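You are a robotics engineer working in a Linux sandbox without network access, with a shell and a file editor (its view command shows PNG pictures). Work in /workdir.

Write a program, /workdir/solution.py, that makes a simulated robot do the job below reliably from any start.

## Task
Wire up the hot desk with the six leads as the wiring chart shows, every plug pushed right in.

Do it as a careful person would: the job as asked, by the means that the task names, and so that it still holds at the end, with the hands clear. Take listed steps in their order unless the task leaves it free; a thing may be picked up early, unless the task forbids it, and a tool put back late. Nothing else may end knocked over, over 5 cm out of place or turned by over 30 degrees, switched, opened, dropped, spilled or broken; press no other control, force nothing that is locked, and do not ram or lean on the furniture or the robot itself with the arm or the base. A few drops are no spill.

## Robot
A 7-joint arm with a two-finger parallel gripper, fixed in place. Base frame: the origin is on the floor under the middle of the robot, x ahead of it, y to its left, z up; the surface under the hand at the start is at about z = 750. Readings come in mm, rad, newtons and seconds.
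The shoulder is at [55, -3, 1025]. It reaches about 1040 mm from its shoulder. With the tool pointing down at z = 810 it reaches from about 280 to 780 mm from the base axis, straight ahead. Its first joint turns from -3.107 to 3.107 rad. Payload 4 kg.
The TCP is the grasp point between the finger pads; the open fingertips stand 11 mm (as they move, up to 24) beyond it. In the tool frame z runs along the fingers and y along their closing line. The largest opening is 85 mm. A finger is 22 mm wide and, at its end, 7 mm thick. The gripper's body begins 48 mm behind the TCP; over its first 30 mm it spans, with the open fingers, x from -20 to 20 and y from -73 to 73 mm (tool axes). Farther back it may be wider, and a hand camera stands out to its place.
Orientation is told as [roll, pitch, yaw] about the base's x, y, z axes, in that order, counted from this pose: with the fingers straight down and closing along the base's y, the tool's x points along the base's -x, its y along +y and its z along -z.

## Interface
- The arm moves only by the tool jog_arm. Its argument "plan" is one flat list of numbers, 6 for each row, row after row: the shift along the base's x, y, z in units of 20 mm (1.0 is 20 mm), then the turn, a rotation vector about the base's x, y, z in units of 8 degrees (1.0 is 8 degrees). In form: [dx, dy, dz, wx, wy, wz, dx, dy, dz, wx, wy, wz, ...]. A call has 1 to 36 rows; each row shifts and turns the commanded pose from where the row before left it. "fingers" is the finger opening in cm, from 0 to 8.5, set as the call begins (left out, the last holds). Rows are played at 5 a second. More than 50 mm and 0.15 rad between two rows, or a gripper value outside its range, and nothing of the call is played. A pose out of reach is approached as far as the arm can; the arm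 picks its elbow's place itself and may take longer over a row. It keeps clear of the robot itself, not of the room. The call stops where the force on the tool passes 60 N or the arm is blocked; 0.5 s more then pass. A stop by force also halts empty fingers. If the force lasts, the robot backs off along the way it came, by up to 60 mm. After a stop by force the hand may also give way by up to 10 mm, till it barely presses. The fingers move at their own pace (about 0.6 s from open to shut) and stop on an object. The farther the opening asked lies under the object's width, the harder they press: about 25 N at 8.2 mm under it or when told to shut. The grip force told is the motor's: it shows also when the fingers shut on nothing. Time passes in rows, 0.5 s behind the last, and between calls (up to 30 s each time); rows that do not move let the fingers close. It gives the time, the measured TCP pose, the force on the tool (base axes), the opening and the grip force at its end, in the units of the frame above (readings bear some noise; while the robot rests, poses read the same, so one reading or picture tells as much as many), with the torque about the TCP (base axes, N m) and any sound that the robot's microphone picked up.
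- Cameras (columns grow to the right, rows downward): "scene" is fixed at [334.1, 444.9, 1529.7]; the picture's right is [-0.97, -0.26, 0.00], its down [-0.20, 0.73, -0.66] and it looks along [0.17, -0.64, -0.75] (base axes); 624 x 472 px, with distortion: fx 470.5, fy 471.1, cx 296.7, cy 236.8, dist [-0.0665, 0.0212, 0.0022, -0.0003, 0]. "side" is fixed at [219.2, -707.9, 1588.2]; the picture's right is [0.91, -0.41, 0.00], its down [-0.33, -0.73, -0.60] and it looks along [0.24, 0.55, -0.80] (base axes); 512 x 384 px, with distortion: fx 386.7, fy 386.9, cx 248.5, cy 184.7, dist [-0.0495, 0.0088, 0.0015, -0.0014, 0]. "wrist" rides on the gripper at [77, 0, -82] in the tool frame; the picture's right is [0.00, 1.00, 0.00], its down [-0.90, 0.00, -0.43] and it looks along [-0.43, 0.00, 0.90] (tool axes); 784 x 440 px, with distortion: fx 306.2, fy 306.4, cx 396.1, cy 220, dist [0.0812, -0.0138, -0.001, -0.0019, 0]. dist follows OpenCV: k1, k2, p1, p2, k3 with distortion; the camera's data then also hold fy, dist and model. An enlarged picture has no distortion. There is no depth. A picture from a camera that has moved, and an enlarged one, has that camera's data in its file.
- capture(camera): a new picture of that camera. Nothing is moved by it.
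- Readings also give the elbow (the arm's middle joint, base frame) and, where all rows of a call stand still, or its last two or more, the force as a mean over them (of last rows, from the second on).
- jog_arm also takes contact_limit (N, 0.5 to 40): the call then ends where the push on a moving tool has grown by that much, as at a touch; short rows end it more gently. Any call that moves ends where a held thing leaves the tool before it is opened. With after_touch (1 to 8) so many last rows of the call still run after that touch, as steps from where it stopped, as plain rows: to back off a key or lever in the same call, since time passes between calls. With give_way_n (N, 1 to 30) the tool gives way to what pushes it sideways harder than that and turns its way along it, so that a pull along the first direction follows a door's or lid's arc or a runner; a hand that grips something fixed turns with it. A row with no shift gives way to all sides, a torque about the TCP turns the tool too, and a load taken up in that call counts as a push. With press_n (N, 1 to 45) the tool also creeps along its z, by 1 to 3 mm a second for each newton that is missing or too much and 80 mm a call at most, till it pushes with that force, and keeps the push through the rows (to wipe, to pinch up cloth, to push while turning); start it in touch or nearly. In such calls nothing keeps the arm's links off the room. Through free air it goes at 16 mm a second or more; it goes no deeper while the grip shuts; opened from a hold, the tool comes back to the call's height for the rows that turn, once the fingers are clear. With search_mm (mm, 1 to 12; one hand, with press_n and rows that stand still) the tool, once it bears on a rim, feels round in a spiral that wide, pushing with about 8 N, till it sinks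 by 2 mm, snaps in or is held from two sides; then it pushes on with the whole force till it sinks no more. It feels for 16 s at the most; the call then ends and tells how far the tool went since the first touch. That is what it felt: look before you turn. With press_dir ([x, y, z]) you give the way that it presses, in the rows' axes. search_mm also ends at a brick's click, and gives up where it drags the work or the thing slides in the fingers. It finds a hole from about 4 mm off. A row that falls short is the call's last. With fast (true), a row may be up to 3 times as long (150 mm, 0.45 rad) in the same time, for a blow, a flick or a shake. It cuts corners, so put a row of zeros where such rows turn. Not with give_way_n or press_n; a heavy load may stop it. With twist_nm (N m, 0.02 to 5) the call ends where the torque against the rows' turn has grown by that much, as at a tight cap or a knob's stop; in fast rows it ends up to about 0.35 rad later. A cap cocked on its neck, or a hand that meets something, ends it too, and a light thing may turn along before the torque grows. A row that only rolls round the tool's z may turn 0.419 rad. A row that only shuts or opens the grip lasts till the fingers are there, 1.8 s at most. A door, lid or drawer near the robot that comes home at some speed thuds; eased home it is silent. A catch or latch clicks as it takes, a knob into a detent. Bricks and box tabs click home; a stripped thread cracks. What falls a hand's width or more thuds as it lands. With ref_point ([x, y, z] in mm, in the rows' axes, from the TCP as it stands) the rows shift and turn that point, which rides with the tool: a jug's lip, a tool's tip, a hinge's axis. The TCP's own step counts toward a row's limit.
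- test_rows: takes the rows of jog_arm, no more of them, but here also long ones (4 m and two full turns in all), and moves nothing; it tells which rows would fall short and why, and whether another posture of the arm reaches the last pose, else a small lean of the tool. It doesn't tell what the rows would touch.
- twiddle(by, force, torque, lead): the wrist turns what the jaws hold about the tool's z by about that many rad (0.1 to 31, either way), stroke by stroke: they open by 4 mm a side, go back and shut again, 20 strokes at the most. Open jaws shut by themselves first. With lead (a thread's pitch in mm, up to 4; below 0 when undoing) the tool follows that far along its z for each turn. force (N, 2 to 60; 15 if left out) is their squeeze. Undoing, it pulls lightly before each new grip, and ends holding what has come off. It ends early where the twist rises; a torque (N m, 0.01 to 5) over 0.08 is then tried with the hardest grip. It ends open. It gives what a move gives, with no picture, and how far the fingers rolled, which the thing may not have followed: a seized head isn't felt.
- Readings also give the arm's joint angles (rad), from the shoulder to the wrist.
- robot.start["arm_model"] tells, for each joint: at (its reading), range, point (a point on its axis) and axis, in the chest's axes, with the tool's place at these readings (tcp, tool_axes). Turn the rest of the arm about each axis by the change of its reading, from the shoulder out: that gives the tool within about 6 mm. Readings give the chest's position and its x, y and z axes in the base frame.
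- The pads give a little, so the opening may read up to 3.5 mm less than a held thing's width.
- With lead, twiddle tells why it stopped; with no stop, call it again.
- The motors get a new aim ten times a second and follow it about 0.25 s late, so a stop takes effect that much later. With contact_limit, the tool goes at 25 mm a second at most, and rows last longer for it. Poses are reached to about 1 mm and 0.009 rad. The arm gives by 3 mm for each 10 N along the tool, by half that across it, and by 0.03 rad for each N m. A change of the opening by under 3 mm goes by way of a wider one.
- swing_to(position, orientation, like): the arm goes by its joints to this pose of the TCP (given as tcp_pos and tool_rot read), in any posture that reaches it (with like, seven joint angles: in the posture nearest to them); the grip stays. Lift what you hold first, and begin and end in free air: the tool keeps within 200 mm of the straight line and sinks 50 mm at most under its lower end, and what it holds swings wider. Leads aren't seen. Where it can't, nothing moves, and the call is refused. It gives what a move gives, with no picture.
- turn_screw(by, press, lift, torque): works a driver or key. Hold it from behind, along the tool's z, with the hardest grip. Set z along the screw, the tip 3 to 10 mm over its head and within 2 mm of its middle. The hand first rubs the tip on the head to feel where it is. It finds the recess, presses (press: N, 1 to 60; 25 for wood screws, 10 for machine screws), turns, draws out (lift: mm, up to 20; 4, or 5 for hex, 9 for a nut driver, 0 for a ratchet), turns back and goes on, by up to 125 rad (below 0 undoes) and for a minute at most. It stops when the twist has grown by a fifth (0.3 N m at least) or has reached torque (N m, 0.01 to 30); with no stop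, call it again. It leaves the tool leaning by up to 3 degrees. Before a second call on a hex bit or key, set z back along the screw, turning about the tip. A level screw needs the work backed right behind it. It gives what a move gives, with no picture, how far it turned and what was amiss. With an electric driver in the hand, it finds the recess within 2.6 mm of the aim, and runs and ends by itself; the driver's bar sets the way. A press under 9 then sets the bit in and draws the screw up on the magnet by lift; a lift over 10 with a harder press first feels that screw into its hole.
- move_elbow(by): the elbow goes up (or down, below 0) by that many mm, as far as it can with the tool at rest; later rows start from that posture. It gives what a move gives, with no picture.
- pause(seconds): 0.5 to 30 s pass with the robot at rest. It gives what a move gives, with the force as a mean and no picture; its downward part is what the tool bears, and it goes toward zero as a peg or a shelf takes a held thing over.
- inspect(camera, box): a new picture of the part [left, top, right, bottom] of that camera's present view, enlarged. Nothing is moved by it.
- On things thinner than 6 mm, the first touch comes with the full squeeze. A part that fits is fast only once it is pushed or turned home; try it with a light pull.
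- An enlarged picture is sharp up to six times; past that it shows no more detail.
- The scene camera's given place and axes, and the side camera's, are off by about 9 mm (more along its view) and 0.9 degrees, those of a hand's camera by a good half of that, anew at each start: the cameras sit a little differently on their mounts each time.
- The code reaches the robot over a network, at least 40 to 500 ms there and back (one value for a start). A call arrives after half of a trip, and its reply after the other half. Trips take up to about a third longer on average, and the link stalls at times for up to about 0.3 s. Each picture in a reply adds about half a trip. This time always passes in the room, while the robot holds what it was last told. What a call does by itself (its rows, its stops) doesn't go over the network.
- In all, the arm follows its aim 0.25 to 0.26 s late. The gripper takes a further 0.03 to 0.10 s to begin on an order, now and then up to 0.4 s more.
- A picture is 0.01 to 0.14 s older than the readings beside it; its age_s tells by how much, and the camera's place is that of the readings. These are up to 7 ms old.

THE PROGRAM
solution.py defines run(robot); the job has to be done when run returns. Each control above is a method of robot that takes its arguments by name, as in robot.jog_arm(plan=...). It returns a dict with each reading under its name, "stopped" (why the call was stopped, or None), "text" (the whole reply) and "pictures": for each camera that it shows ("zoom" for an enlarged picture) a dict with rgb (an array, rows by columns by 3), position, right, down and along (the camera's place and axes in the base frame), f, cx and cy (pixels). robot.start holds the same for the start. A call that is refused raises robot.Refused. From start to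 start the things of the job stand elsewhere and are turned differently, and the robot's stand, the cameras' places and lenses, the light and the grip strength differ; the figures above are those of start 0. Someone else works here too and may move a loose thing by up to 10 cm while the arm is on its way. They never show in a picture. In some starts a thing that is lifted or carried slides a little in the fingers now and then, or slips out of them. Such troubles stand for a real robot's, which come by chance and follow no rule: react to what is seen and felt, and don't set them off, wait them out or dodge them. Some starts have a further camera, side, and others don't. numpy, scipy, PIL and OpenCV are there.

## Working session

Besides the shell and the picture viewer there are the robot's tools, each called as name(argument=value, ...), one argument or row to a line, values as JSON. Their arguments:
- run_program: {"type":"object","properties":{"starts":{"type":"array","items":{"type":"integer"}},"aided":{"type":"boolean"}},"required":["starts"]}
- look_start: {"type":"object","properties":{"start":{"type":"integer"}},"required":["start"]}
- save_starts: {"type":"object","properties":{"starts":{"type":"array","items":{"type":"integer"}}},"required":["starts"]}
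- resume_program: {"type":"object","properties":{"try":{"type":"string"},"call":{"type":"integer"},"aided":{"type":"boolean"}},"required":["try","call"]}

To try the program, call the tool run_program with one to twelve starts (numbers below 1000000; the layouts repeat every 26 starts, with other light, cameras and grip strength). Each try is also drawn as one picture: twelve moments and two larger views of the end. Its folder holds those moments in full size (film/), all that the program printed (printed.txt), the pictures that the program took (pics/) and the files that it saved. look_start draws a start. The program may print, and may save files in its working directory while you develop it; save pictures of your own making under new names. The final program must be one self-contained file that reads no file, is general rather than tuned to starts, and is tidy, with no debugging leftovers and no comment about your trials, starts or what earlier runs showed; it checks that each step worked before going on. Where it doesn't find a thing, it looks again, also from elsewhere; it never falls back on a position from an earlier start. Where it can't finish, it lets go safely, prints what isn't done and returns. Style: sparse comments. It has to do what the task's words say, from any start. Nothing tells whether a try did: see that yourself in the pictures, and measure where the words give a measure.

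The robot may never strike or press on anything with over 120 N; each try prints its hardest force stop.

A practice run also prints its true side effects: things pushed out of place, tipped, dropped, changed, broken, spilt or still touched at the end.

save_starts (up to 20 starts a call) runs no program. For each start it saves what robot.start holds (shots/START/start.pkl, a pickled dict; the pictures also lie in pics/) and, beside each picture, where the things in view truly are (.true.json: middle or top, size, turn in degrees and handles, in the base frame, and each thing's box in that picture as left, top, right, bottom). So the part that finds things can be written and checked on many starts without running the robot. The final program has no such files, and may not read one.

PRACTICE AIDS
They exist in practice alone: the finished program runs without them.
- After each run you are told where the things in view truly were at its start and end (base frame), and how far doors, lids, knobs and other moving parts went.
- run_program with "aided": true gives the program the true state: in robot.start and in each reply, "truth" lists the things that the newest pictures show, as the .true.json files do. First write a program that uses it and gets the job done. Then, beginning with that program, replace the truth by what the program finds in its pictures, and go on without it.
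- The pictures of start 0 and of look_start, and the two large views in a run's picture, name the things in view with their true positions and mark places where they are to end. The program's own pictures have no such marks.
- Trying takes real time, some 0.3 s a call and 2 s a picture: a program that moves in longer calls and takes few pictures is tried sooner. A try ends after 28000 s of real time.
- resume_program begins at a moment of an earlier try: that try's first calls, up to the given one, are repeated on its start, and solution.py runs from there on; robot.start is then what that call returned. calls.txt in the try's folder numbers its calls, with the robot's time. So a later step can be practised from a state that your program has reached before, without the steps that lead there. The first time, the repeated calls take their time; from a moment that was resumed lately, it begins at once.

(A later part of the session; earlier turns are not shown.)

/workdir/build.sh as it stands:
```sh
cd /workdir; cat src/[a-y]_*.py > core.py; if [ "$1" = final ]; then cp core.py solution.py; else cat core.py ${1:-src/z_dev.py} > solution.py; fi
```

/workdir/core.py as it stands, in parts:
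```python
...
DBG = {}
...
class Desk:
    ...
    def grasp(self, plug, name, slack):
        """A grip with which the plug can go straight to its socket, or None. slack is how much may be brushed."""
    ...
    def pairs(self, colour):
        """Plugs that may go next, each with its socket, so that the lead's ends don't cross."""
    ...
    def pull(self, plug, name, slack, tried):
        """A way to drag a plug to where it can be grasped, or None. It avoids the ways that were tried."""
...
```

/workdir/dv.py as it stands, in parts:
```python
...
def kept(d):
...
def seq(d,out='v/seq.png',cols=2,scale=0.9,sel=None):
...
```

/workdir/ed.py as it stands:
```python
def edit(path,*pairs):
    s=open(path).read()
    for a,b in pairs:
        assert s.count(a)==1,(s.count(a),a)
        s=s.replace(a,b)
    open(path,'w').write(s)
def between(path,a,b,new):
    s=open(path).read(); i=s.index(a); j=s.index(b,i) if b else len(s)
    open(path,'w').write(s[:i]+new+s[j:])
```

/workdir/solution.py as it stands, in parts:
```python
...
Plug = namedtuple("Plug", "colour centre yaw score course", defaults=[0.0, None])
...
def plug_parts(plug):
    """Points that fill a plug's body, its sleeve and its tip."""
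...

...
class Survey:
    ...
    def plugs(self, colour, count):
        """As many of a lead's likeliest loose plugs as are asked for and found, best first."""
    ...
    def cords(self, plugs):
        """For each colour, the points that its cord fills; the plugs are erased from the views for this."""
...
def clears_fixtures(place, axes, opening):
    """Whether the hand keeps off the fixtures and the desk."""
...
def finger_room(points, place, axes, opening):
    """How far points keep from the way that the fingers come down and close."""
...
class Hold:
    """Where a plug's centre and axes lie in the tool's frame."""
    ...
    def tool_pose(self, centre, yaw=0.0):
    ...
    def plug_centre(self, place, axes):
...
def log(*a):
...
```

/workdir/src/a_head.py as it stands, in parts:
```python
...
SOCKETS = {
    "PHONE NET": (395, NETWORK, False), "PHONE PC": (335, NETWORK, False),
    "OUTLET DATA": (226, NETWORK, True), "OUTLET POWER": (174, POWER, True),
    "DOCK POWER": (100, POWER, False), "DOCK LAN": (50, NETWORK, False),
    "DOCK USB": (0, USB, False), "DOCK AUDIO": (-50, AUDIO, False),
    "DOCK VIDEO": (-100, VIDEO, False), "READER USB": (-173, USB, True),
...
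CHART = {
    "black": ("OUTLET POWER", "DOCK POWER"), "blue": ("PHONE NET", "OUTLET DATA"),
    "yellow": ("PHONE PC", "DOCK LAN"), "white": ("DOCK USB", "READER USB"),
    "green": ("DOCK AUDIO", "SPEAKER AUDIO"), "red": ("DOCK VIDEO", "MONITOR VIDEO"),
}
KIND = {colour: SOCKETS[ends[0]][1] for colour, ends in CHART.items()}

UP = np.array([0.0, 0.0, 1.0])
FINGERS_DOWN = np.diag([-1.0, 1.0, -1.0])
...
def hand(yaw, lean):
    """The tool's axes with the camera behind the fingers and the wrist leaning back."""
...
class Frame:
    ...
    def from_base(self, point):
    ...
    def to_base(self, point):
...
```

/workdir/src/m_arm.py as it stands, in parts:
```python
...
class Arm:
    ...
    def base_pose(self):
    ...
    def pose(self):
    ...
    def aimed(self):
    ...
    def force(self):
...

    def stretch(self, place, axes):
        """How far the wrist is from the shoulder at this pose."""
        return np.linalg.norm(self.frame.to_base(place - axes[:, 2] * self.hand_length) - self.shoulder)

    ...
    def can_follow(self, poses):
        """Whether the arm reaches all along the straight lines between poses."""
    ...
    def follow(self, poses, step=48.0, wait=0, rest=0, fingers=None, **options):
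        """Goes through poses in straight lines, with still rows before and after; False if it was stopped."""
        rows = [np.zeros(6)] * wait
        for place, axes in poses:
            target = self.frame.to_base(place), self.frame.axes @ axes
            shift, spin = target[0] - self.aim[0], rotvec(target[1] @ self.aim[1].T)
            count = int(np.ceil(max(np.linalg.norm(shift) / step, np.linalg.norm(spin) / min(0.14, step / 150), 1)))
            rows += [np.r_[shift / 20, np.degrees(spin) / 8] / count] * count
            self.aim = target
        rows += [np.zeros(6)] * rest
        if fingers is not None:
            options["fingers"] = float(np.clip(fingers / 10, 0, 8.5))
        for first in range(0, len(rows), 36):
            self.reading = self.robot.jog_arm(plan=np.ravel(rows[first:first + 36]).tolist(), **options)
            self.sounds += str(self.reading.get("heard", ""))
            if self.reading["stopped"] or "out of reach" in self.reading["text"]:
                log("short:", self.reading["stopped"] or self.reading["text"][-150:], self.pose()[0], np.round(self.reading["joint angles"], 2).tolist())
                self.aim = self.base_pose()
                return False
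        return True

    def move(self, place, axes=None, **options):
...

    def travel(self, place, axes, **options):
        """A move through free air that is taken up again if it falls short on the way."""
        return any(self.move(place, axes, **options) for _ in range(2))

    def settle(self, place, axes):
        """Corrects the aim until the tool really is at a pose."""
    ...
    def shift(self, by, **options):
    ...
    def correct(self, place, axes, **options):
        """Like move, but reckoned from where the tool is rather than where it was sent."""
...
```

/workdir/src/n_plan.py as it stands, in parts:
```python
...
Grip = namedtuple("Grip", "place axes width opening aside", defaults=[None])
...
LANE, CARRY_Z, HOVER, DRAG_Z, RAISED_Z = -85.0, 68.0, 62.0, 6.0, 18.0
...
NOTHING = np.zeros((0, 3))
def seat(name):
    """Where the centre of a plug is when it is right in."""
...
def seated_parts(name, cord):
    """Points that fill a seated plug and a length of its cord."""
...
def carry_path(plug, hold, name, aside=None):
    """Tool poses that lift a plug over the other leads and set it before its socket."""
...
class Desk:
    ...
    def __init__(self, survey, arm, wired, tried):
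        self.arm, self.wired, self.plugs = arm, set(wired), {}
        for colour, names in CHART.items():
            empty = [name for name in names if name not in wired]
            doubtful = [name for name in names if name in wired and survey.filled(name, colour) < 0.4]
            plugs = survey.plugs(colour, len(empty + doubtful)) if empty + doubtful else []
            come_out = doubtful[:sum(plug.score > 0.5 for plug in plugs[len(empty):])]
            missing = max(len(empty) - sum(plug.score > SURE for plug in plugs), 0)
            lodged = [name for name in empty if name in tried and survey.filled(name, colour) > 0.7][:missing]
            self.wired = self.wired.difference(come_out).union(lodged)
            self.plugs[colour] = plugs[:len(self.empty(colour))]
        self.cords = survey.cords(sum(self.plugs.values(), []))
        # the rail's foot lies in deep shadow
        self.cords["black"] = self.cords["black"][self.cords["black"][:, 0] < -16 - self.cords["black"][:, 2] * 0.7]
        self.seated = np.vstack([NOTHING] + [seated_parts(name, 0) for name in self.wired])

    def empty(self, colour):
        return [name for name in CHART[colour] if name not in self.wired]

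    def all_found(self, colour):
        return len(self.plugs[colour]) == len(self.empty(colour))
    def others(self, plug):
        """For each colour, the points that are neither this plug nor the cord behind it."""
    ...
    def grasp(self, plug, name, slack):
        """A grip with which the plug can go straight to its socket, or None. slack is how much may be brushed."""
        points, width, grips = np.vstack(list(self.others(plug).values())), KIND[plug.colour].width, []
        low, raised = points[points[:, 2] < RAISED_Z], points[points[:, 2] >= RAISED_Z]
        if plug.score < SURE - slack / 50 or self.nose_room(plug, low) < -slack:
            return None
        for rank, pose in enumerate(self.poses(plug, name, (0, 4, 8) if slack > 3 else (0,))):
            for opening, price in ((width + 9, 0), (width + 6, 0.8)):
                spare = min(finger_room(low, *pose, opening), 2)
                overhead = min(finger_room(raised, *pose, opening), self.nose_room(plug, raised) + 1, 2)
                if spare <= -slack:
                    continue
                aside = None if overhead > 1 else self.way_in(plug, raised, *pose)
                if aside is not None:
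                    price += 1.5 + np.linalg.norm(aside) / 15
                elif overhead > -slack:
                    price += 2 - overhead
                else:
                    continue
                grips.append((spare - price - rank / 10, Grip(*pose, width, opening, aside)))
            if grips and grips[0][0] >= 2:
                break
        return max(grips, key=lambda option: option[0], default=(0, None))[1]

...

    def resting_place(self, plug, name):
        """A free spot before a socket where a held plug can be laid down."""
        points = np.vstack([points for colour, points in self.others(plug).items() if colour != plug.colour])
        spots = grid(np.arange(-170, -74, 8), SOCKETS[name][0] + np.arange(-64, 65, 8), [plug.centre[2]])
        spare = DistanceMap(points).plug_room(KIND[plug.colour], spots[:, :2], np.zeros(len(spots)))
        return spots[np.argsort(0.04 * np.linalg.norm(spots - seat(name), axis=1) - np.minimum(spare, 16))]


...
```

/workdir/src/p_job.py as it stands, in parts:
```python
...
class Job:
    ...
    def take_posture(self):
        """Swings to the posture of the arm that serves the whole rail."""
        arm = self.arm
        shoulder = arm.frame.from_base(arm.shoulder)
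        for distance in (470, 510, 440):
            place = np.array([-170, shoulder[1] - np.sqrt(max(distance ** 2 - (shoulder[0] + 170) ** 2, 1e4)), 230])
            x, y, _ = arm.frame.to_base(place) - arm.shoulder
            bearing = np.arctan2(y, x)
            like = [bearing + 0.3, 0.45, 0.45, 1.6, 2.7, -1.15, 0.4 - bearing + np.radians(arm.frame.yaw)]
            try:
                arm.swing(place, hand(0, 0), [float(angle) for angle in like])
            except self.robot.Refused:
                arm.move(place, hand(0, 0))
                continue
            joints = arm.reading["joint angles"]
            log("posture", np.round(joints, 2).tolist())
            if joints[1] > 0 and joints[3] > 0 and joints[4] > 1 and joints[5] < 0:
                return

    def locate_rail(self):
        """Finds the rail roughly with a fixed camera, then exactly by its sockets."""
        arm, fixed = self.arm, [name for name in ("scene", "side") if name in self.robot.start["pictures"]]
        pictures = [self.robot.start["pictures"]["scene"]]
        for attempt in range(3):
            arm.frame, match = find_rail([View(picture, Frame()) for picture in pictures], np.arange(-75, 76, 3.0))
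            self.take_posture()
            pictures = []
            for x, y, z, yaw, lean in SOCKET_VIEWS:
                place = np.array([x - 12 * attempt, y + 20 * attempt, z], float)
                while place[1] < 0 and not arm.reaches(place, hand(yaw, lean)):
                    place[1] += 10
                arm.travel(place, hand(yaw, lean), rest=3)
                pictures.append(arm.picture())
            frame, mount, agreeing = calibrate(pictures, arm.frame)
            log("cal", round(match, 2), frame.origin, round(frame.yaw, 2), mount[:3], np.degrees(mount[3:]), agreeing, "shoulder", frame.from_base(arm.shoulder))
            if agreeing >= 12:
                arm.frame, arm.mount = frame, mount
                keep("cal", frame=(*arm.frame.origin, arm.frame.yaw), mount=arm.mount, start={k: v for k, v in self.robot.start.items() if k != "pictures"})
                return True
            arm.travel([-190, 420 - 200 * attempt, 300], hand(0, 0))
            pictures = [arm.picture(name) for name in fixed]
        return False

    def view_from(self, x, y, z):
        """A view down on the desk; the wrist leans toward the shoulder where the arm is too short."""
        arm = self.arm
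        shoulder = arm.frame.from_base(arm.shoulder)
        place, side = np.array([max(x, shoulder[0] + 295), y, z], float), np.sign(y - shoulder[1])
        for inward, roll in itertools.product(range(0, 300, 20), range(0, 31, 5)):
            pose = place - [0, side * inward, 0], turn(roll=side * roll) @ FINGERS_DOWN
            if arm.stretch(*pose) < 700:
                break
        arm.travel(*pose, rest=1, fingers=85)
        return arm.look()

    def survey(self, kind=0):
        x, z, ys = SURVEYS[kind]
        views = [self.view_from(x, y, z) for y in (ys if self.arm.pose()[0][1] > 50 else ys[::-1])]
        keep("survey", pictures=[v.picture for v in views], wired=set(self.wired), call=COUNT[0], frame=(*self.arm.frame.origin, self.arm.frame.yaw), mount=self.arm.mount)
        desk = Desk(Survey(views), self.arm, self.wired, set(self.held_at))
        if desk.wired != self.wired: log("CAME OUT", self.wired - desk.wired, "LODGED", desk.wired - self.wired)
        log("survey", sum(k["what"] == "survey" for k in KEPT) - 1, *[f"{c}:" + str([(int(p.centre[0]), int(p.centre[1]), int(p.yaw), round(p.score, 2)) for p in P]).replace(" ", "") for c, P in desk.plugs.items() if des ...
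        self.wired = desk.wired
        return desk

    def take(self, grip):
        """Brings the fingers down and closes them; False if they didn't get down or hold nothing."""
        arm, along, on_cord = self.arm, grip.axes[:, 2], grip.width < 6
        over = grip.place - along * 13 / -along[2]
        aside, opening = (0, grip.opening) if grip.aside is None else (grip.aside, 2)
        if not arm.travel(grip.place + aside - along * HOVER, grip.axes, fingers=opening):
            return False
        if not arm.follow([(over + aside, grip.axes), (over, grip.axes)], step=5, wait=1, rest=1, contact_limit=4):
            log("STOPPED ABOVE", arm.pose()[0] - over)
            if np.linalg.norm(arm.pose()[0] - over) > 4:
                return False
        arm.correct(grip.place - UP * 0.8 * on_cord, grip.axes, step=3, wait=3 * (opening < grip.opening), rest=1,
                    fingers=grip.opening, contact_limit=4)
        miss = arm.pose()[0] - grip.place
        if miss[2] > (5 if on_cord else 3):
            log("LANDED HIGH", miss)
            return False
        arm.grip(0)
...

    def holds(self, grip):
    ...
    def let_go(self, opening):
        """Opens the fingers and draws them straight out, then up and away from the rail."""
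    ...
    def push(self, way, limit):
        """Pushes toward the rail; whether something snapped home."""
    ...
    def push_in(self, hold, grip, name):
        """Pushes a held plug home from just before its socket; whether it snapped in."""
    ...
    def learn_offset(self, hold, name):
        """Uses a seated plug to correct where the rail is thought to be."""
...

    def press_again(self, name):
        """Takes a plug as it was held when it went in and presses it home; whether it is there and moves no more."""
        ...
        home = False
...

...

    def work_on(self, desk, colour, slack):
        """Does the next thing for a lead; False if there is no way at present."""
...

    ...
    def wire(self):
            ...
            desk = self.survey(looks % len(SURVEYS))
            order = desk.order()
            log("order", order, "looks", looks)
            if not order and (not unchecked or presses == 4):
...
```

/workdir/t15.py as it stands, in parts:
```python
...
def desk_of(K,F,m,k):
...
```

```bash
cd /workdir && grep -E "LOOSE|CAME" runs/0{16,17,20}_start*/log.txt | grep -v "020_start9\|020_start17" | cut -c1-160; cat runs/0{17,20}_start*/log.txt | grep "\] press" | python3 -c "
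import sys,re,numpy as np
v=[]
for l in sys.stdin:
    m=re.search(r'press (\w+ \w+) \[\s*(-?[\d.]+)',l); v.append((float(m.group(2)),l.strip()))
v.sort()
print(len(v),np.percentile([a for a,_ in v],[5,25,50,75,90,95,99]))
for a,l in v[-22:]: print(l)
"; tail -qn1 runs/020_start*/log.txt | cut -c1-200
```

```text
runs/016_start7/log.txt:[264] CAME OUT {'DOCK USB'}
runs/017_start1/log.txt:[366] LOOSE PHONE NET [0.3 0.1 0.2] [-1.5  0.5 -0.2] 
runs/017_start1/log.txt:[376] LOOSE OUTLET DATA [0.2 0.1 0.3] [0.3 1.  0.6] 
runs/017_start1/log.txt:[381] LOOSE OUTLET POWER [ 0.5  0.2 -0.2] [ 0.3 -1.6  0.3] 
runs/017_start1/log.txt:[386] LOOSE DOCK POWER [0.2 0.  0.3] [-0.8  0.3 -0.2] 
runs/017_start1/log.txt:[391] LOOSE DOCK LAN [ 0.2 -0.1  0.1] [-0.6  0.7  1. ] 
runs/017_start1/log.txt:[396] LOOSE DOCK USB [ 0.3 -0.1  0.2] [-0.7 -0.3  0.2] 
runs/017_start1/log.txt:[406] LOOSE DOCK VIDEO [ 0.2 -0.1  0.1] [-0.7  0.4 -0.2] 
runs/017_start1/log.txt:[421] LOOSE MONITOR VIDEO [ 1.8 -0.5  0.4] [-1.2  1.   2. ] 
runs/017_start10/log.txt:[279] LOOSE PHONE NET [0.5 0.2 0.3] [-1.   0.  -0.2] 
runs/017_start10/log.txt:[284] LOOSE PHONE PC [ 0.4 -0.2  0.4] [-1.4 -0.3 -1. ] 
runs/017_start10/log.txt:[289] LOOSE OUTLET DATA [ 0.5 -0.   0.3] [-0.4  0.5  0.1] 
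runs/017_start10/log.txt:[294] LOOSE OUTLET POWER [ 0.4 -0.   0.2] [ 0.6 -0.6  0. ] 
runs/017_start10/log.txt:[299] LOOSE DOCK POWER [ 0.7 -0.2 -0.4] [1.1 0.2 1. ] 
runs/017_start10/log.txt:[304] LOOSE DOCK LAN [ 0.3 -0.   0.4] [ 0.2 -0.5  0.9] 
runs/017_start10/log.txt:[309] LOOSE DOCK USB [ 0.4 -0.1  0.7] [ 0.7 -1.5  0.5] 
runs/017_start10/log.txt:[314] LOOSE DOCK AUDIO [ 0.7  0.1 -1. ] [-0.8 -0.4 -0.3] 
runs/017_start10/log.txt:[319] LOOSE DOCK VIDEO [ 0.5 -0.3  0.4] [-1.9 -0.6 -0.2] 
runs/017_start10/log.txt:[324] LOOSE READER USB [ 0.2 -0.2  0.3] [-1.  -0.4  0.2] 
runs/017_start11/log.txt:[272] LOOSE DOCK POWER [ 0.5 -0.2  0.2] [-0.6  0.  -1.1] 
runs/017_start11/log.txt:[282] LOOSE DOCK USB [ 0.4 -0.1  0.3] [-1.2  0.7 -0.2] 
runs/017_start11/log.txt:[292] LOOSE DOCK VIDEO [ 0.1 -0.2  0.3] [ 0.6 -0.9  1. ] 
runs/017_start11/log.txt:[297] LOOSE READER USB [ 0.1 -0.1  0.1] [-1.3  2.8  0.4] 
runs/017_start11/log.txt:[307] LOOSE MONITOR VIDEO [ 0.3 -0.1  0.3] [-1.7  1.2 -0.3] 
runs/017_start12/log.txt:[318] LOOSE READER USB [ 0.2 -0.2  0.3] [-1.7  0.1 -0.1] 
runs/017_start12/log.txt:[328] LOOSE DOCK AUDIO [ 0.3 -0.1  0.3] [-0.1  0.6  0.5] 
runs/017_start12/log.txt:[333] LOOSE DOCK USB [ 0.4 -0.1  0.3] [0.5 1.5 0.1] 
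runs/017_start12/log.txt:[338] LOOSE DOCK LAN [0.1 0.2 0.1] [-1.1  0.4  0.1] 
runs/017_start12/log.txt:[348] LOOSE OUTLET POWER [ 1.6 -0.3  0.3] [ 0.4  0.3 -0.4] 
runs/017_start12/log.txt:[358] LOOSE PHONE PC [0.1 0.1 0.3] [-1.6 -0.6 -0.1] 
runs/017_start13/log.txt:[246] LOOSE PHONE NET [0.4 0.1 0.4] [-0.1 -0.4  0.7] 
runs/017_start13/log.txt:[251] LOOSE PHONE PC [ 0.3 -0.1  0.4] [-2.1  1.3 -0.4] 
runs/017_start13/log.txt:[266] LOOSE DOCK POWER [ 0.9 -0.1 -0.5] [-0.2 -1.2  0.1] 
runs/017_start13/log.txt:[276] LOOSE DOCK USB [ 0.3 -0.   0.3] [-1.3 -1.3  0.4] 
runs/017_start13/log.txt:[281] LOOSE DOCK AUDIO [0.4 0.1 0.1] [-0.6 -0.9 -0.3] 
runs/017_start13/log.txt:[291] LOOSE READER USB [ 0.3 -0.1  0.4] [-0.8 -0.2 -0.1] 
runs/017_start13/log.txt:[301] LOOSE MONITOR VIDEO [ 0.4 -0.3  0.4] [-0.4  0.1 -0.1] 
runs/017_start14/log.txt:[375] LOOSE MONITOR VIDEO [0.3 0.  0.3] [-0.2  1.5  0.3] 
runs/017_start14/log.txt:[390] LOOSE DOCK VIDEO [ 0.5 -0.4 -0.1] [-0.   0.6  0.5] 
runs/017_start14/log.txt:[395] LOOSE DOCK AUDIO [0.2 0.1 0.3] [-0.7  0.3 -0.2] 
runs/017_start14/log.txt:[405] LOOSE DOCK LAN [1.1 0.3 0.2] [-0.8 -0.2  0. ] 
runs/017_start14/log.txt:[420] LOOSE OUTLET DATA [ 0.8  0.  -0.5] [ 0.  -0.1  0. ] 
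runs/017_start14/log.txt:[425] LOOSE PHONE PC [0.4 0.1 0.3] [-0.3 -0.8  0.1] 
runs/017_start14/log.txt:[430] LOOSE PHONE NET [ 0.3 -0.3  0.1] [0.4 0.5 0.5] 
runs/017_start3/log.txt:[248] LOOSE PHONE NET [1.  0.2 0.4] [-2.  -0.2 -0.6] 
runs/017_start3/log.txt:[253] LOOSE PHONE PC [ 0.3 -0.2  0.3] [-1.5  0.3 -0.7] 
runs/017_start3/log.txt:[258] LOOSE OUTLET DATA [0.2 0.1 0.3] [ 1.  -0.6  0.9] 
runs/017_start3/log.txt:[263] LOOSE OUTLET POWER [0.4 0.  0.3] [ 0.1 -1.1  0.5] 
runs/017_start3/log.txt:[273] LOOSE DOCK LAN [1.2 0.2 0.5] [-1.1 -0.6  0.6] 
runs/017_start4/log.txt:[337] CAME OUT {'MONITOR VIDEO'}
runs/017_start5/log.txt:[305] LOOSE PHONE PC [0.4 0.2 0.3] [-0.4 -0.6  0.5] 
runs/017_start5/log.txt:[315] LOOSE OUTLET POWER [ 0.3 -0.1  0.1] [-2.1  0.4  0.3] 
runs/017_start5/log.txt:[330] LOOSE DOCK USB [ 0.2 -0.1  0.1] [-0.3  1.   0.5] 
runs/017_start5/log.txt:[340] LOOSE DOCK VIDEO [ 0.2 -0.2  0.1] [-0.8  0.2  0.6] 
runs/017_start5/log.txt:[355] LOOSE MONITOR VIDEO [ 0.5 -0.4  0.1] [-0.4  0.4 -0.6] 
runs/017_start6/log.txt:[282] LOOSE PHONE NET [0.4 0.  0.4] [-0.3 -0.8 -0.2] 
runs/017_start6/log.txt:[292] LOOSE OUTLET DATA [-0.   0.1  0. ] [-0.8  1.1  2.5] 
runs/017_start6/log.txt:[297] LOOSE OUTLET POWER [ 0.4  0.  -0.1] [-0.3 -0.2  0.3] 
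runs/017_start8/log.txt:[330] LOOSE PHONE NET [ 1.1 -0.2  0.7] [-2.9 -0.7  0.6] 
runs/017_start8/log.txt:[335] LOOSE PHONE PC [ 0.1 -0.1  0. ] [-1.3  0.3  0.4] 
runs/017_start8/log.txt:[340] LOOSE OUTLET DATA [0.4 0.3 0.2] [-0.3 -0.1  0.2] 
runs/017_start8/log.txt:[350] LOOSE DOCK POWER [ 1.3 -0.3  0.4] [-0.4  1.3  0.7] 
runs/017_start8/log.txt:[355] LOOSE DOCK LAN [0.2 0.1 0.2] [-1.3 -0.2 -0.1] 
runs/017_start8/log.txt:[360] LOOSE DOCK USB [ 0.5 -0.2  0.4] [-0.9 -0.6 -0.1] 
runs/017_start8/log.txt:[375] LOOSE READER USB [0.4 0.  0.2] [-1.2 -0.4 -1.1] 
runs/020_start19/log.txt:[315] LOOSE OUTLET POWER False [ 1.9  0.1 -1. ] 11.6
runs/020_start23/log.txt:[274] CAME OUT set() LODGED {'DOCK AUDIO'}
262 [0.1   0.2   0.4   0.5   0.99  1.395 3.19 ]
[315] press OUTLET POWER [ 1.1  0.2 -1.4] [-12.9   0.1   3.6] 11.6
[330] press PHONE NET [ 1.1 -0.2  0.7] [-2.9 -0.7  0.6] 14.2
[360] press PHONE PC [ 1.1 -0.2  0.6] [-1.  -0.2  0.8] 14.5
[405] press DOCK LAN [1.1 0.3 0.2] [-0.8 -0.2  0. ] 14.6
[273] press DOCK LAN [1.2 0.2 0.5] [-1.1 -0.6  0.6] 14.3
[410] press DOCK POWER [ 1.2 -0.1  0.1] [-12.7   0.9   0.9] 11.4
[298] press DOCK AUDIO [ 1.3  0.4 -1. ] [-0.1  0.   0.5] 10.1
[350] press DOCK POWER [ 1.3 -0.3  0.4] [-0.4  1.3  0.7] 11.6
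[272] press DOCK POWER [ 1.4  0.  -1.5] [1.6 0.5 0. ] 11.5
[380] press SPEAKER AUDIO [ 1.4 -0.9  0. ] [-8.2  6.4  1.7] 10.1
[415] press OUTLET POWER [ 1.4  0.  -1.2] [-15.4  -0.6   4.8] 11.6
[380] press SPEAKER AUDIO [ 1.5  0.1 -1.7] [-11.8   4.6   4.5] 10.0
[348] press OUTLET POWER [ 1.6 -0.3  0.3] [ 0.4  0.3 -0.4] 11.6
[309] press OUTLET POWER [ 1.8  0.6 -3.1] [-11.5   2.5   5.2] 11.4
[421] press MONITOR VIDEO [ 1.8 -0.5  0.4] [-1.2  1.   2. ] 20.3
[319] press DOCK AUDIO [ 1.9 -0.5 -1.2] [2.9 0.8 0.6] 10.1
[269] press DOCK POWER [ 2.2 -0.1 -2.1] [-14.7   0.1   3.3] 11.5
[248] press OUTLET DATA [2.5 0.5 0.5] [-0.7 -2.7 -0.1] 14.6
[312] press OUTLET POWER [ 2.8 -0.1 -1.7] [-17.5   1.2   2.5] 11.4
[334] press READER USB [ 3.8 -0.1  0.4] [-8.3  0.5  3.1] 16.1
[316] press DOCK AUDIO [ 4.7 -0.6  0.4] [-13.6   0.6   3.5] 9.9
[313] press DOCK AUDIO [ 6.4 -0.3  1.6] [-7.1  0.5  6.7] 0.0
[359] wired 12 pulls 4 setbacks 0 out 0 real 1693 {'swing_to': 14.8, 'jog_arm': 1378.2, 'capture': 193.8} t None[325] wired 12 pulls 2 setbacks 0 out 0 real 1584 {'swing_to': 20.2, 'jog_arm': 1265.2, 
```

```bash
cd /workdir && cat t15.py t16.py && python3 -c "
from dv import *
seq('runs/020_start17',cols=2,scale=0.9,sel=[0,11,12,13])"
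```

```text
import sys
from dv import *
from t12 import draw,px
core.log=lambda *a:None
class R: start=pickle.load(open('shots/0/start.pkl','rb'))
def desk_of(K,F,m,k):
    arm=Arm(R); arm.frame=F
    c=[q for q in K if q['what']=='cal'][-1]
    if 'start' in c:
        class R2: start=c['start']
        arm=Arm(R2); arm.frame=F
    views=[View(p,F,m) for p in k['pictures']]
    return views,Desk(Survey(views),arm,k['wired'],set())
if __name__=='__main__':
  d=sys.argv[1]; sel=eval(sys.argv[2]) if len(sys.argv)>2 else None
  K,F,m=kept(d); ims=[];lab=[]
  for n,k in enumerate(k for k in K if k['what']=='survey'):
    if sel is not None and n not in sel: continue
    t0=time.time(); views,D=desk_of(K,F,m,k); t1=time.time()
    order=D.order(); t2=time.time()
    print(n,order,np.round([t1-t0,t2-t1],1))
    im=draw(views,sum(D.plugs.values(),[]),[],D.cords)
    for c in order:
        names=D.empty(c)
        for p in D.plugs[c]:
            name=min(names,key=lambda s:abs(SOCKETS[s][0]-p.centre[1]))
            g=D.grasp(p,name,0)
            if g is None:
                t0=time.time(); q=D.pull(p,name,0,[])
                print('   ',c,p.centre[:2],round(p.yaw),round(p.score,2),D.blocks(p),list(D.leans(p,name))[:2],q and DBG['pull'],round(time.time()-t0,1))
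                if q:
                    a=q.grip.place+q.grip.axes[:,2]*23; b=q.place+q.axes[:,2]*23
                    cv2.arrowedLine(im,px(a),px(b),(255,255,255),1,cv2.LINE_AA,2)
                    cv2.line(im,px(q.goal-heading(DBG['pull']['yaw'])[:2]*14),px(q.goal+heading(DBG['pull']['yaw'])[:2]*24),(0,140,255),3,cv2.LINE_AA,2)
    ims.append(im); lab.append(str(n))
  mont(ims,'v/seq.png',2,1.0,lab)
import sys,re
from t15 import *
from data import f
def cases(dirs):
    for d in dirs:
        n=None
        for l in open(d+'/log.txt').read().split('\n'):
            if '] survey ' in l: n=int(l.split()[2])
            m=re.search(r'PULL (\w+) (\[.*?\])',l)
            if m and not (d.endswith('017_start4') and n>18): yield d,n,m.group(1),np.array(f(m.group(2)))
ims=[];lab=[];last=None
for d,n,c,pos in cases(sys.argv[1:]):
    if d!=last: K,F,m=kept(d); S=[k for k in K if k['what']=='survey']; last=d
    views,D=desk_of(K,F,m,S[n])
    txt=''
    t0=time.time()
    for slack in (0,3,8,20):
        g=[(p,name,D.grasp(p,name,slack)) for p,name in D.pairs(c)]; g=[x for x in g if x[2]]
        if g:
            p,name,g=g[0]; txt=f"GRASP s{slack} lean {np.degrees(np.arccos(-g.axes[2,2])):.0f} aside {g.aside}"; q=None; break
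        q=[(p,D.pull(p,name,slack,[])) for p,name in D.pairs(c)]; q=[x for x in q if x[1]]
        if q:
            p,q=q[0]; txt=f"pull s{slack} m {DBG['pull']['merit']} bk {DBG['pull']['back']} {DBG['pull']['move']}"; break
    else: p=D.plugs[c][0]; q=None
    print(d[9:],n,c,len(D.empty(c)),p.centre[:2].round(),round(p.yaw),txt,round(time.time()-t0,1))
    if len(D.empty(c))==1:
        x,y=p.centre[:2]; x0=min(30,x+130); im=bgr(top(views,x0=x0,x1=x0-260,y0=y+130,y1=y-130)).copy()
        P=lambda a:(int(y+130-a[1]),int(x0-a[0]))
        if q: cv2.arrowedLine(im,P(q.grip.place+q.grip.axes[:,2]*23),P(q.place+q.axes[:,2]*23),(255,255,255),1,cv2.LINE_AA)
        elif txt and g.aside is not None: cv2.arrowedLine(im,P(p.centre),P(p.centre+g.aside),(255,0,255),2,cv2.LINE_AA)
        ims.append(im); lab.append(f"{d[14:]}/{n} {txt[:8]}")
mont(ims,'v/seq.png',6,0.95,lab)
```

View /workdir/v/seq.png

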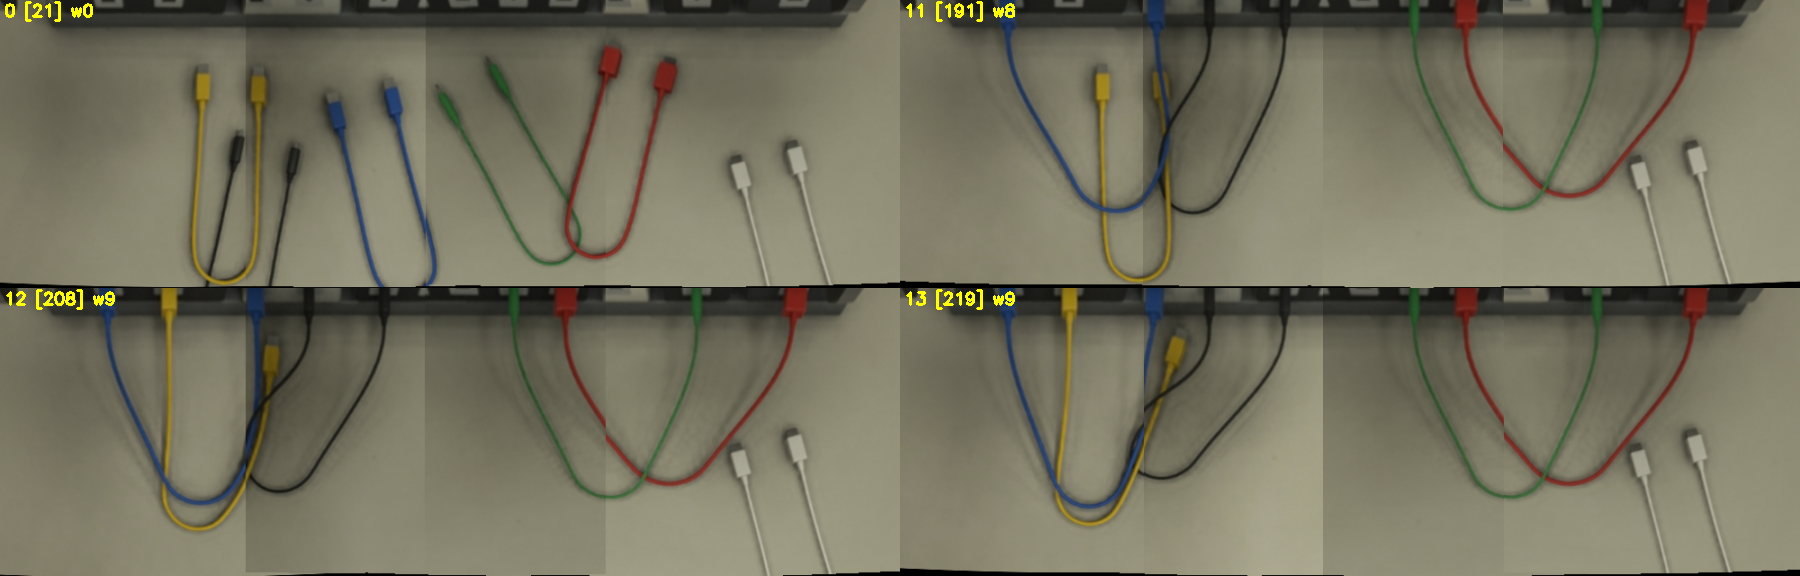

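```bash
cd /workdir && mkdir -p old/src_020 && cp src/* old/src_020/ && cat > /tmp/e1.py <<'EOF'
import sys; sys.path.insert(0,'/workdir')
from ed import *
edit('src/m_arm.py',
('''    def stretch(self, place, axes):''','''    def in_posture(self):
        """Whether the elbow is up and the wrist is turned over, which is the posture that serves the whole rail."""
        joints = self.reading["joint angles"]
        return joints[1] > 0 and abs(joints[2]) < 1.5 and joints[4] > 1 and joints[5] < 0

    def stretch(self, place, axes):'''),
('''self.reading["stopped"] or self.reading["text"][-150:], self.pose()[0]''','''(self.reading["stopped"] or "OUT OF REACH")[:48], self.pose()[0]'''),
('''    def travel(self, place, axes, **options):
        """A move through free air that is taken up again if it falls short on the way."""
        return any(self.move(place, axes, **options) for _ in range(2))

''',''),
)
edit('src/n_plan.py',
('''        self.arm, self.wired, self.plugs = arm, set(wired), {}''','''        self.arm, self.wired, self.lodged, self.plugs = arm, set(wired), [], {}'''),
('''            self.wired = self.wired.difference(come_out).union(lodged)
''','''            self.wired, self.lodged = self.wired.difference(come_out), self.lodged + lodged
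'''),
('''for name in self.wired])

    def empty(self, colour):
        return [name for name in CHART[colour] if name not in self.wired]
''','''for name in self.wired])
        self.stiff = np.vstack([NOTHING] + [seated_parts(name, 20) for name in self.wired])

    def empty(self, colour):
        return [name for name in CHART[colour] if name not in self.wired and name not in self.lodged]
'''),
('''                if spare <= -slack:
                    continue
''','''                if spare <= -slack or finger_room(self.stiff, *pose, opening + 10) < -0.6 * slack:
                    continue
'''),
('''    def resting_place(self, plug, name):
        """A free spot before a socket where a held plug can be laid down."""
        points = np.vstack([points for colour, points in self.others(plug).items() if colour != plug.colour])
''','''    def resting_places(self, plug, name):
        """Spots before a socket where a held plug can be laid down, the freest first."""
        points = np.vstack([points for colour, points in self.cords.items() if colour != plug.colour]
                           + [part for plugs in self.plugs.values() for other in plugs if other is not plug
                              for part in plug_parts(other)])
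'''),
('''SOCKETS[name][0] + np.arange(-64, 65, 8), [plug.centre[2]])''','''SOCKETS[name][0] + np.arange(-64, 65, 8), [KIND[plug.colour].height / 2])'''),
)
edit('src/p_job.py',
('''            joints = arm.reading["joint angles"]
            log("posture", np.round(joints, 2).tolist())
            if joints[1] > 0 and joints[3] > 0 and joints[4] > 1 and joints[5] < 0:
                return
''','''            log("POSTURE", np.round(arm.reading["joint angles"], 2).tolist())
            if arm.in_posture():
                return

    def travel(self, place, axes, **options):
        """A move through free air. An arm that has slid into another posture is first raised and swung back."""
        arm = self.arm
        for attempt in range(3):
            if attempt == 2 or not arm.in_posture():
                x, y, _ = arm.pose()[0]
                log("SWING BACK", arm.pose()[0], np.round(arm.reading["joint angles"], 2).tolist())
                arm.move([min(x, -150), y, 250])
                self.take_posture()
            if arm.move(place, axes, **options):
                return True
        return False
'''),
('''                arm.travel(place, hand(yaw, lean), rest=3)''','''                self.travel(place, hand(yaw, lean), rest=3)'''),
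('''            arm.travel([-190, 420''','''            self.travel([-190, 420'''),
('''        arm.travel(*pose, rest=1, fingers=85)''','''        self.travel(*pose, rest=1, fingers=85)'''),
('''        if not arm.travel(grip.place + aside''','''        if not self.travel(grip.place + aside'''),
('''        if desk.wired != self.wired: log("CAME OUT", self.wired - desk.wired, "LODGED", desk.wired - self.wired)''',
 '''        if desk.wired != self.wired or desk.lodged: log("CAME OUT", self.wired - desk.wired, "LODGED", desk.lodged)'''),
)
between('src/p_job.py','    def press_again','    def work_on','''    def take_in_socket(self, name):
        """Takes a plug that is in its socket as it was held on the way in, a little deeper; the grip, or None."""
        arm, (place, axes), width = self.arm, self.held_at[name], SOCKETS[name][1].width
        place, axes = arm.frame.from_base(place) - [3, 0, 0], arm.frame.axes.T @ axes
        place -= UP * 3 * clears_fixtures(place + [4, 0, -3], axes, width + 13)
        if not (self.travel(place - axes[:, 2] * 33, axes, fingers=width + 13)
                and arm.move(place, step=5, wait=2, rest=1, contact_limit=6)):
            return None
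        arm.correct(place, axes, rest=3, fingers=0)
        if arm.reading["opening"] < 2:
            self.wired.discard(name)
            del self.held_at[name]
        grip = Grip(place, axes, width, width + 9)
        return grip if self.holds(grip) else None

    def press_again(self, name):
        """Presses a plug that went in once more; whether it is there and moves no farther."""
        arm, home = self.arm, False
        if self.take_in_socket(name):
            start = arm.pose()[0]
            snapped = self.push(10, 14)
            log("press", name, arm.pose()[0] - start, arm.force(), arm.reading["opening"], arm.sounds)
            home = bool(arm.reading["stopped"]) and (snapped or arm.pose()[0][0] - start[0] < 2.5)
            if snapped: log("WAS LOOSE", name)
        if not home: log("LOOSE", name, arm.pose()[0], arm.reading["opening"])
        self.let_go(SOCKETS[name][1].width + 9)
        return home

    def lay_down(self, desk, plug, hold, name):
        arm = self.arm
        for spot in desk.resting_places(plug, name):
            path = [hold.tool_pose(np.r_[spot[:2], z]) for z in (CARRY_Z, spot[2] + 12, spot[2] + 1)]
            if arm.can_follow(path):
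                arm.shift([-8, 0, CARRY_Z - hold.plug_centre(*arm.aimed())[2]])
                arm.follow(path[:2], step=16)
                arm.move(*path[2], step=4, contact_limit=5)
                return

    def finish(self, desk, plug, hold, grip, name, pushed_in):
        """Notes a plug that went in, lays one that didn't down for a fresh grip, and lets go."""
        if pushed_in:
            self.wired.add(name)
            self.held_at[name] = self.arm.base_pose()
            self.learn_offset(hold, name)
        elif self.arm.reading["opening"] > 2:
            self.lay_down(desk, plug, hold, name)
        self.let_go(grip.opening)
        return pushed_in

    def plug_in(self, desk, plug, grip, name):
        """Takes a plug from the desk to its socket; whether it went in."""
        arm = self.arm
        if not (self.take(grip) and self.holds(grip)):
            self.let_go(grip.opening)
            return False
        hold = Hold(plug, *arm.pose())
        place, axes = hold.tool_pose(seat(name))
        self.held_at[name] = arm.frame.to_base(place), arm.frame.axes @ axes
        carried = arm.follow(carry_path(plug, hold, name, grip.aside), step=20, rest=1)
        return self.finish(desk, plug, hold, grip, name, carried and self.push_in(hold, grip, name))

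    def refit(self, desk, name):
        """Presses home a plug that was left short of it, or else draws it out and puts it in afresh."""
        arm, grip = self.arm, self.take_in_socket(name)
        log("REFIT", name, grip is not None, arm.reading["opening"])
        if not grip:
            self.let_go(SOCKETS[name][1].width + 9)
            return
        plug = Plug(COLOUR[name], seat(name) - [3, 0, 0], 0.0)
        hold, pushed_in = Hold(plug, *arm.pose()), self.push(12, 16)
        if not pushed_in:
            arm.correct(*hold.tool_pose(seat(name) - [SOCKETS[name][1].tip + 5, 0, 0]), step=3, rest=1)
            pushed_in = self.push_in(hold, grip, name)
        self.finish(desk, plug, hold, grip, name, pushed_in)

''')
edit('src/p_job.py',
('''            order = desk.order()
            log("order"''','''            if desk.lodged:
                self.refit(desk, desk.lodged[0])
                continue
            order = desk.order()
            log("order"'''))
edit('src/a_head.py',('''KIND = {colour: SOCKETS[ends[0]][1] for colour, ends in CHART.items()}
''','''KIND = {colour: SOCKETS[ends[0]][1] for colour, ends in CHART.items()}
COLOUR = {name: colour for colour, ends in CHART.items() for name in ends}
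'''))
EOF
python3 /tmp/e1.py && bash build.sh && python3 -m pyflakes solution.py; cat runs/0{17,20}_start*/log.txt | grep -oE "\[-?[0-9.]+, -?[0-9.]+, -?[0-9.]+, -?[0-9.]+, -?[0-9.]+, -?[0-9.]+, -?[0-9.]+\]" | python3 -c "
import sys,numpy as np
J=np.array([eval(l) for l in sys.stdin]); J=J[J[:,5]<0]
np.set_printoptions(precision=2,suppress=True)
print(len(J)); print(np.percentile(J,[0,1,5,50,95,99,100],axis=0))"
```

```text
681
[[-1.52  0.46 -0.1   0.12  0.63 -1.56 -0.84]
 [-1.2   0.48  0.2   0.4   1.57 -1.4  -0.22]
 [-0.75  0.6   0.39  0.86  1.8  -1.3   0.  ]
 [ 0.52  0.9   0.76  1.6   2.2  -0.82  0.97]
 [ 1.67  1.2   1.21  2.1   2.64 -0.45  1.5 ]
 [ 1.8   1.33  1.5   2.38  2.87 -0.31  2.17]
 [ 2.    1.7   1.69  2.45  2.88 -0.14  2.64]]
python3.13: No module named pyflakes
```

```bash
cd /workdir && cat > /tmp/e2.py <<'EOF'
import sys; sys.path.insert(0,'/workdir')
from ed import *
edit('src/m_arm.py',('abs(joints[2]) < 1.5','joints[2] > -0.8'))
edit('src/p_job.py',
('''            if attempt == 2 or not arm.in_posture():''','''            if attempt == 2 or (attempt and arm.reading["stopped"]) or not arm.in_posture():'''),
('''        if not grip:
            self.let_go(SOCKETS[name][1].width + 9)
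            return
''','''        if not grip:
            self.setbacks[COLOUR[name]] += 1
            if self.setbacks[COLOUR[name]] > 4:
                self.held_at.pop(name, None)
            self.let_go(SOCKETS[name][1].width + 9)
            return
'''))
EOF
python3 /tmp/e2.py && bash build.sh && cat > t18.py <<'EOF'
import sys
from t15 import *
d=sys.argv[1]; K,F,m=kept(d); S=[k for k in K if k['what']=='survey']
for n in eval(sys.argv[2]):
    views,D=desk_of(K,F,m,S[n]); order=D.order(); print(n,order)
    c=sys.argv[3] if len(sys.argv)>3 else order[0]
    for slack in (0,3,8,20):
        for p,name in D.pairs(c):
            g=D.grasp(p,name,slack); q=D.pull(p,name,slack,[])
            print('  ',slack,c,p.centre[:2],round(p.yaw),name,g and f"GRASP lean {np.degrees(np.arccos(-g.axes[2,2])):.0f} op {g.opening} aside {g.aside}",q and DBG['pull'])
EOF
python3 t18.py runs/020_start17 "[11,12,13]"; python3 t16.py runs/020_start{15,16,18,19,20,21,22,23,24,25} | cut -c1-150
```

```text
11 ['yellow', 'white']
   0 yellow [-66.8 230.1] 0 DOCK LAN None None
   0 yellow [-67.9 296.4] 0 PHONE PC GRASP lean 15 op 23 aside None {'merit': np.float64(13.2), 'move': array([ 0., 20.,  0.]), 'back': np.float64(0.0), 'goal': array([-67.9, 316.4]), 'yaw': 0, 'lean': 0}
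   3 yellow [-66.8 230.1] 0 DOCK LAN GRASP lean 15 op 23 aside [0. 8. 0.] {'merit': np.float64(-7.8), 'move': array([ -30., -150.,    0.]), 'back': np.float64(167.0), 'goal': array([-119.6,  133. ]), 'yaw': 20, 'lean': 0}
   3 yellow [-67.9 296.4] 0 PHONE PC GRASP lean 15 op 23 aside None {'merit': np.float64(13.2), 'move': array([ 0., 20.,  0.]), 'back': np.float64(0.0), 'goal': array([-67.9, 316.4]), 'yaw': 0, 'lean': 0}
   8 yellow [-66.8 230.1] 0 DOCK LAN GRASP lean 15 op 23 aside [0. 8. 0.] {'merit': np.float64(7.7), 'move': array([-40.,  30.,   0.]), 'back': np.float64(37.0), 'goal': array([-106.8,  258.4]), 'yaw': -3, 'lean': 0}
   8 yellow [-67.9 296.4] 0 PHONE PC GRASP lean 15 op 23 aside None {'merit': np.float64(13.2), 'move': array([ 0., 20.,  0.]), 'back': np.float64(0.0), 'goal': array([-67.9, 316.4]), 'yaw': 0, 'lean': 0}
   20 yellow [-66.8 230.1] 0 DOCK LAN GRASP lean 15 op 23 aside [0. 8. 0.] {'merit': np.float64(7.7), 'move': array([-40.,  30.,   0.]), 'back': np.float64(37.0), 'goal': array([-106.8,  258.4]), 'yaw': -3, 'lean': 0}
   20 yellow [-67.9 296.4] 0 PHONE PC GRASP lean 15 op 23 aside None {'merit': np.float64(13.2), 'move': array([ 0., 20.,  0.]), 'back': np.float64(0.0), 'goal': array([-67.9, 316.4]), 'yaw': 0, 'lean': 0}
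12 ['yellow', 'white']
   0 yellow [-49.6 219.3] -8 DOCK LAN None None
   3 yellow [-49.6 219.3] -8 DOCK LAN None None
   8 yellow [-49.6 219.3] -8 DOCK LAN GRASP lean 20 op 23 aside [  0. -12.   0.] {'merit': np.float64(-23.0), 'move': array([-20., -90.,   0.]), 'back': np.float64(160.0), 'goal': array([-70.5, 172.6]), 'yaw': 7, 'lean': 0}
   20 yellow [-49.6 219.3] -8 DOCK LAN GRASP lean 15 op 23 aside [  0. -12.   0.] {'merit': np.float64(-16.5), 'move': array([-10., -30.,   0.]), 'back': np.float64(97.0), 'goal': array([-59.4, 201.9]), 'yaw': -1, 'lean': 0}
13 ['yellow', 'white']
   0 yellow [-39.8 214. ] -17 DOCK LAN None None
   3 yellow [-39.8 214. ] -17 DOCK LAN None None
   8 yellow [-39.8 214. ] -17 DOCK LAN GRASP lean 35 op 23 aside [ 0. -8.  0.] {'merit': np.float64(0.1), 'move': array([-20., -10.,   0.]), 'back': np.float64(14.0), 'goal': array([-59.8, 204. ]), 'yaw': -17, 'lean': 30}
   20 yellow [-39.8 214. ] -17 DOCK LAN GRASP lean 35 op 23 aside [-4. -8.  0.] {'merit': np.float64(0.4), 'move': array([-20., -10.,   0.]), 'back': np.float64(7.0), 'goal': array([-59.8, 204. ]), 'yaw': -17, 'lean': 30}
start15 4 blue 2 [-158.   90.] 28 pull s0 m 6.5 bk 37.0 [-40.  -10.  -28.5] 0.4
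start15 5 blue 2 [-181.   88.] 26 pull s0 m 8.7 bk 14.0 [  0.  -20.  -25.5] 0.3
start15 13 red 1 [ -42. -134.] 32 pull s3 m 0.4 bk 14.0 [ 0. 20.  0.] 0.9
start15 14 red 1 [ -34. -123.] 32 pull s3 m -6.5 bk 112.0 [ 0. 30.  0.] 1.1
start16 2 black 2 [-153.  257.] 23 pull s0 m 8.7 bk 37.0 [-20. -20. -23.] 0.3
start16 5 yellow 2 [-184.  322.] -7 pull s0 m 3.5 bk 97.0 [ 60. -20.   0.] 0.3
start19 5 black 2 [-177.  223.] -12 pull s0 m 9.4 bk 37.0 [-10. -30.   0.] 0.2
start19 7 black 1 [-128.  257.] 43 pull s0 m 4.5 bk 37.0 [-10. -80.   0.] 0.4
start19 9 yellow 2 [-170.  363.] -20 pull s0 m 6.8 bk 37.0 [-20.  20.  20.] 0.5
start21 3 blue 1 [-101.  166.] -47 pull s0 m -3.9 bk 152.0 [  10. -110.    0.] 0.4
start21 12 red 1 [ -28. -192.] 0 pull s0 m 7.9 bk 37.0 [-40. -20.   0.] 0.3
start22 4 yellow 2 [-115.  219.] -43 pull s0 m 1.1 bk 72.0 [10. 50. 43.] 0.4
start22 5 yellow 2 [-109.  257.] -47 pull s0 m 2.2 bk 52.0 [-30.  30.  47.] 0.8
start22 6 yellow 2 [-51. 282.] -33 pull s0 m 0.5 bk 57.0 [-80.  20.  30.] 0.7
start23 9 red 1 [ -41. -145.] 34 pull s0 m 4.3 bk 57.0 [-70. -70.   0.] 0.3
start23 13 green 1 [-117.  164.] 83 pull s3 m -5.0 bk 62.0 [ -40. -120.    0.] 1.2
start23 14 green 1 [-118.  165.] 86 pull s3 m -5.9 bk 62.0 [ -90. -150.    0.] 1.5
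start24 2 black 2 [-181.  230.] 16 pull s0 m 9.4 bk 37.0 [-20.  -20.  -15.5] 0.3
start24 4 black 1 [-163.  272.] 56 pull s0 m 6.5 bk 14.0 [ -40. -100.    0.] 0.4
start24 6 yellow 2 [-194.  327.] -6 pull s0 m 5.4 bk 77.0 [ 40. -20.   0.] 0.4
start25 9 yellow 1 [-17. 371.] 73 pull s0 m 3.4 bk 77.0 [-60. -30.   0.] 0.5
start25 11 white 2 [ -38. -297.] -36 pull s0 m 7.0 bk 37.0 [-40.  -10.   35.5] 0.4
```

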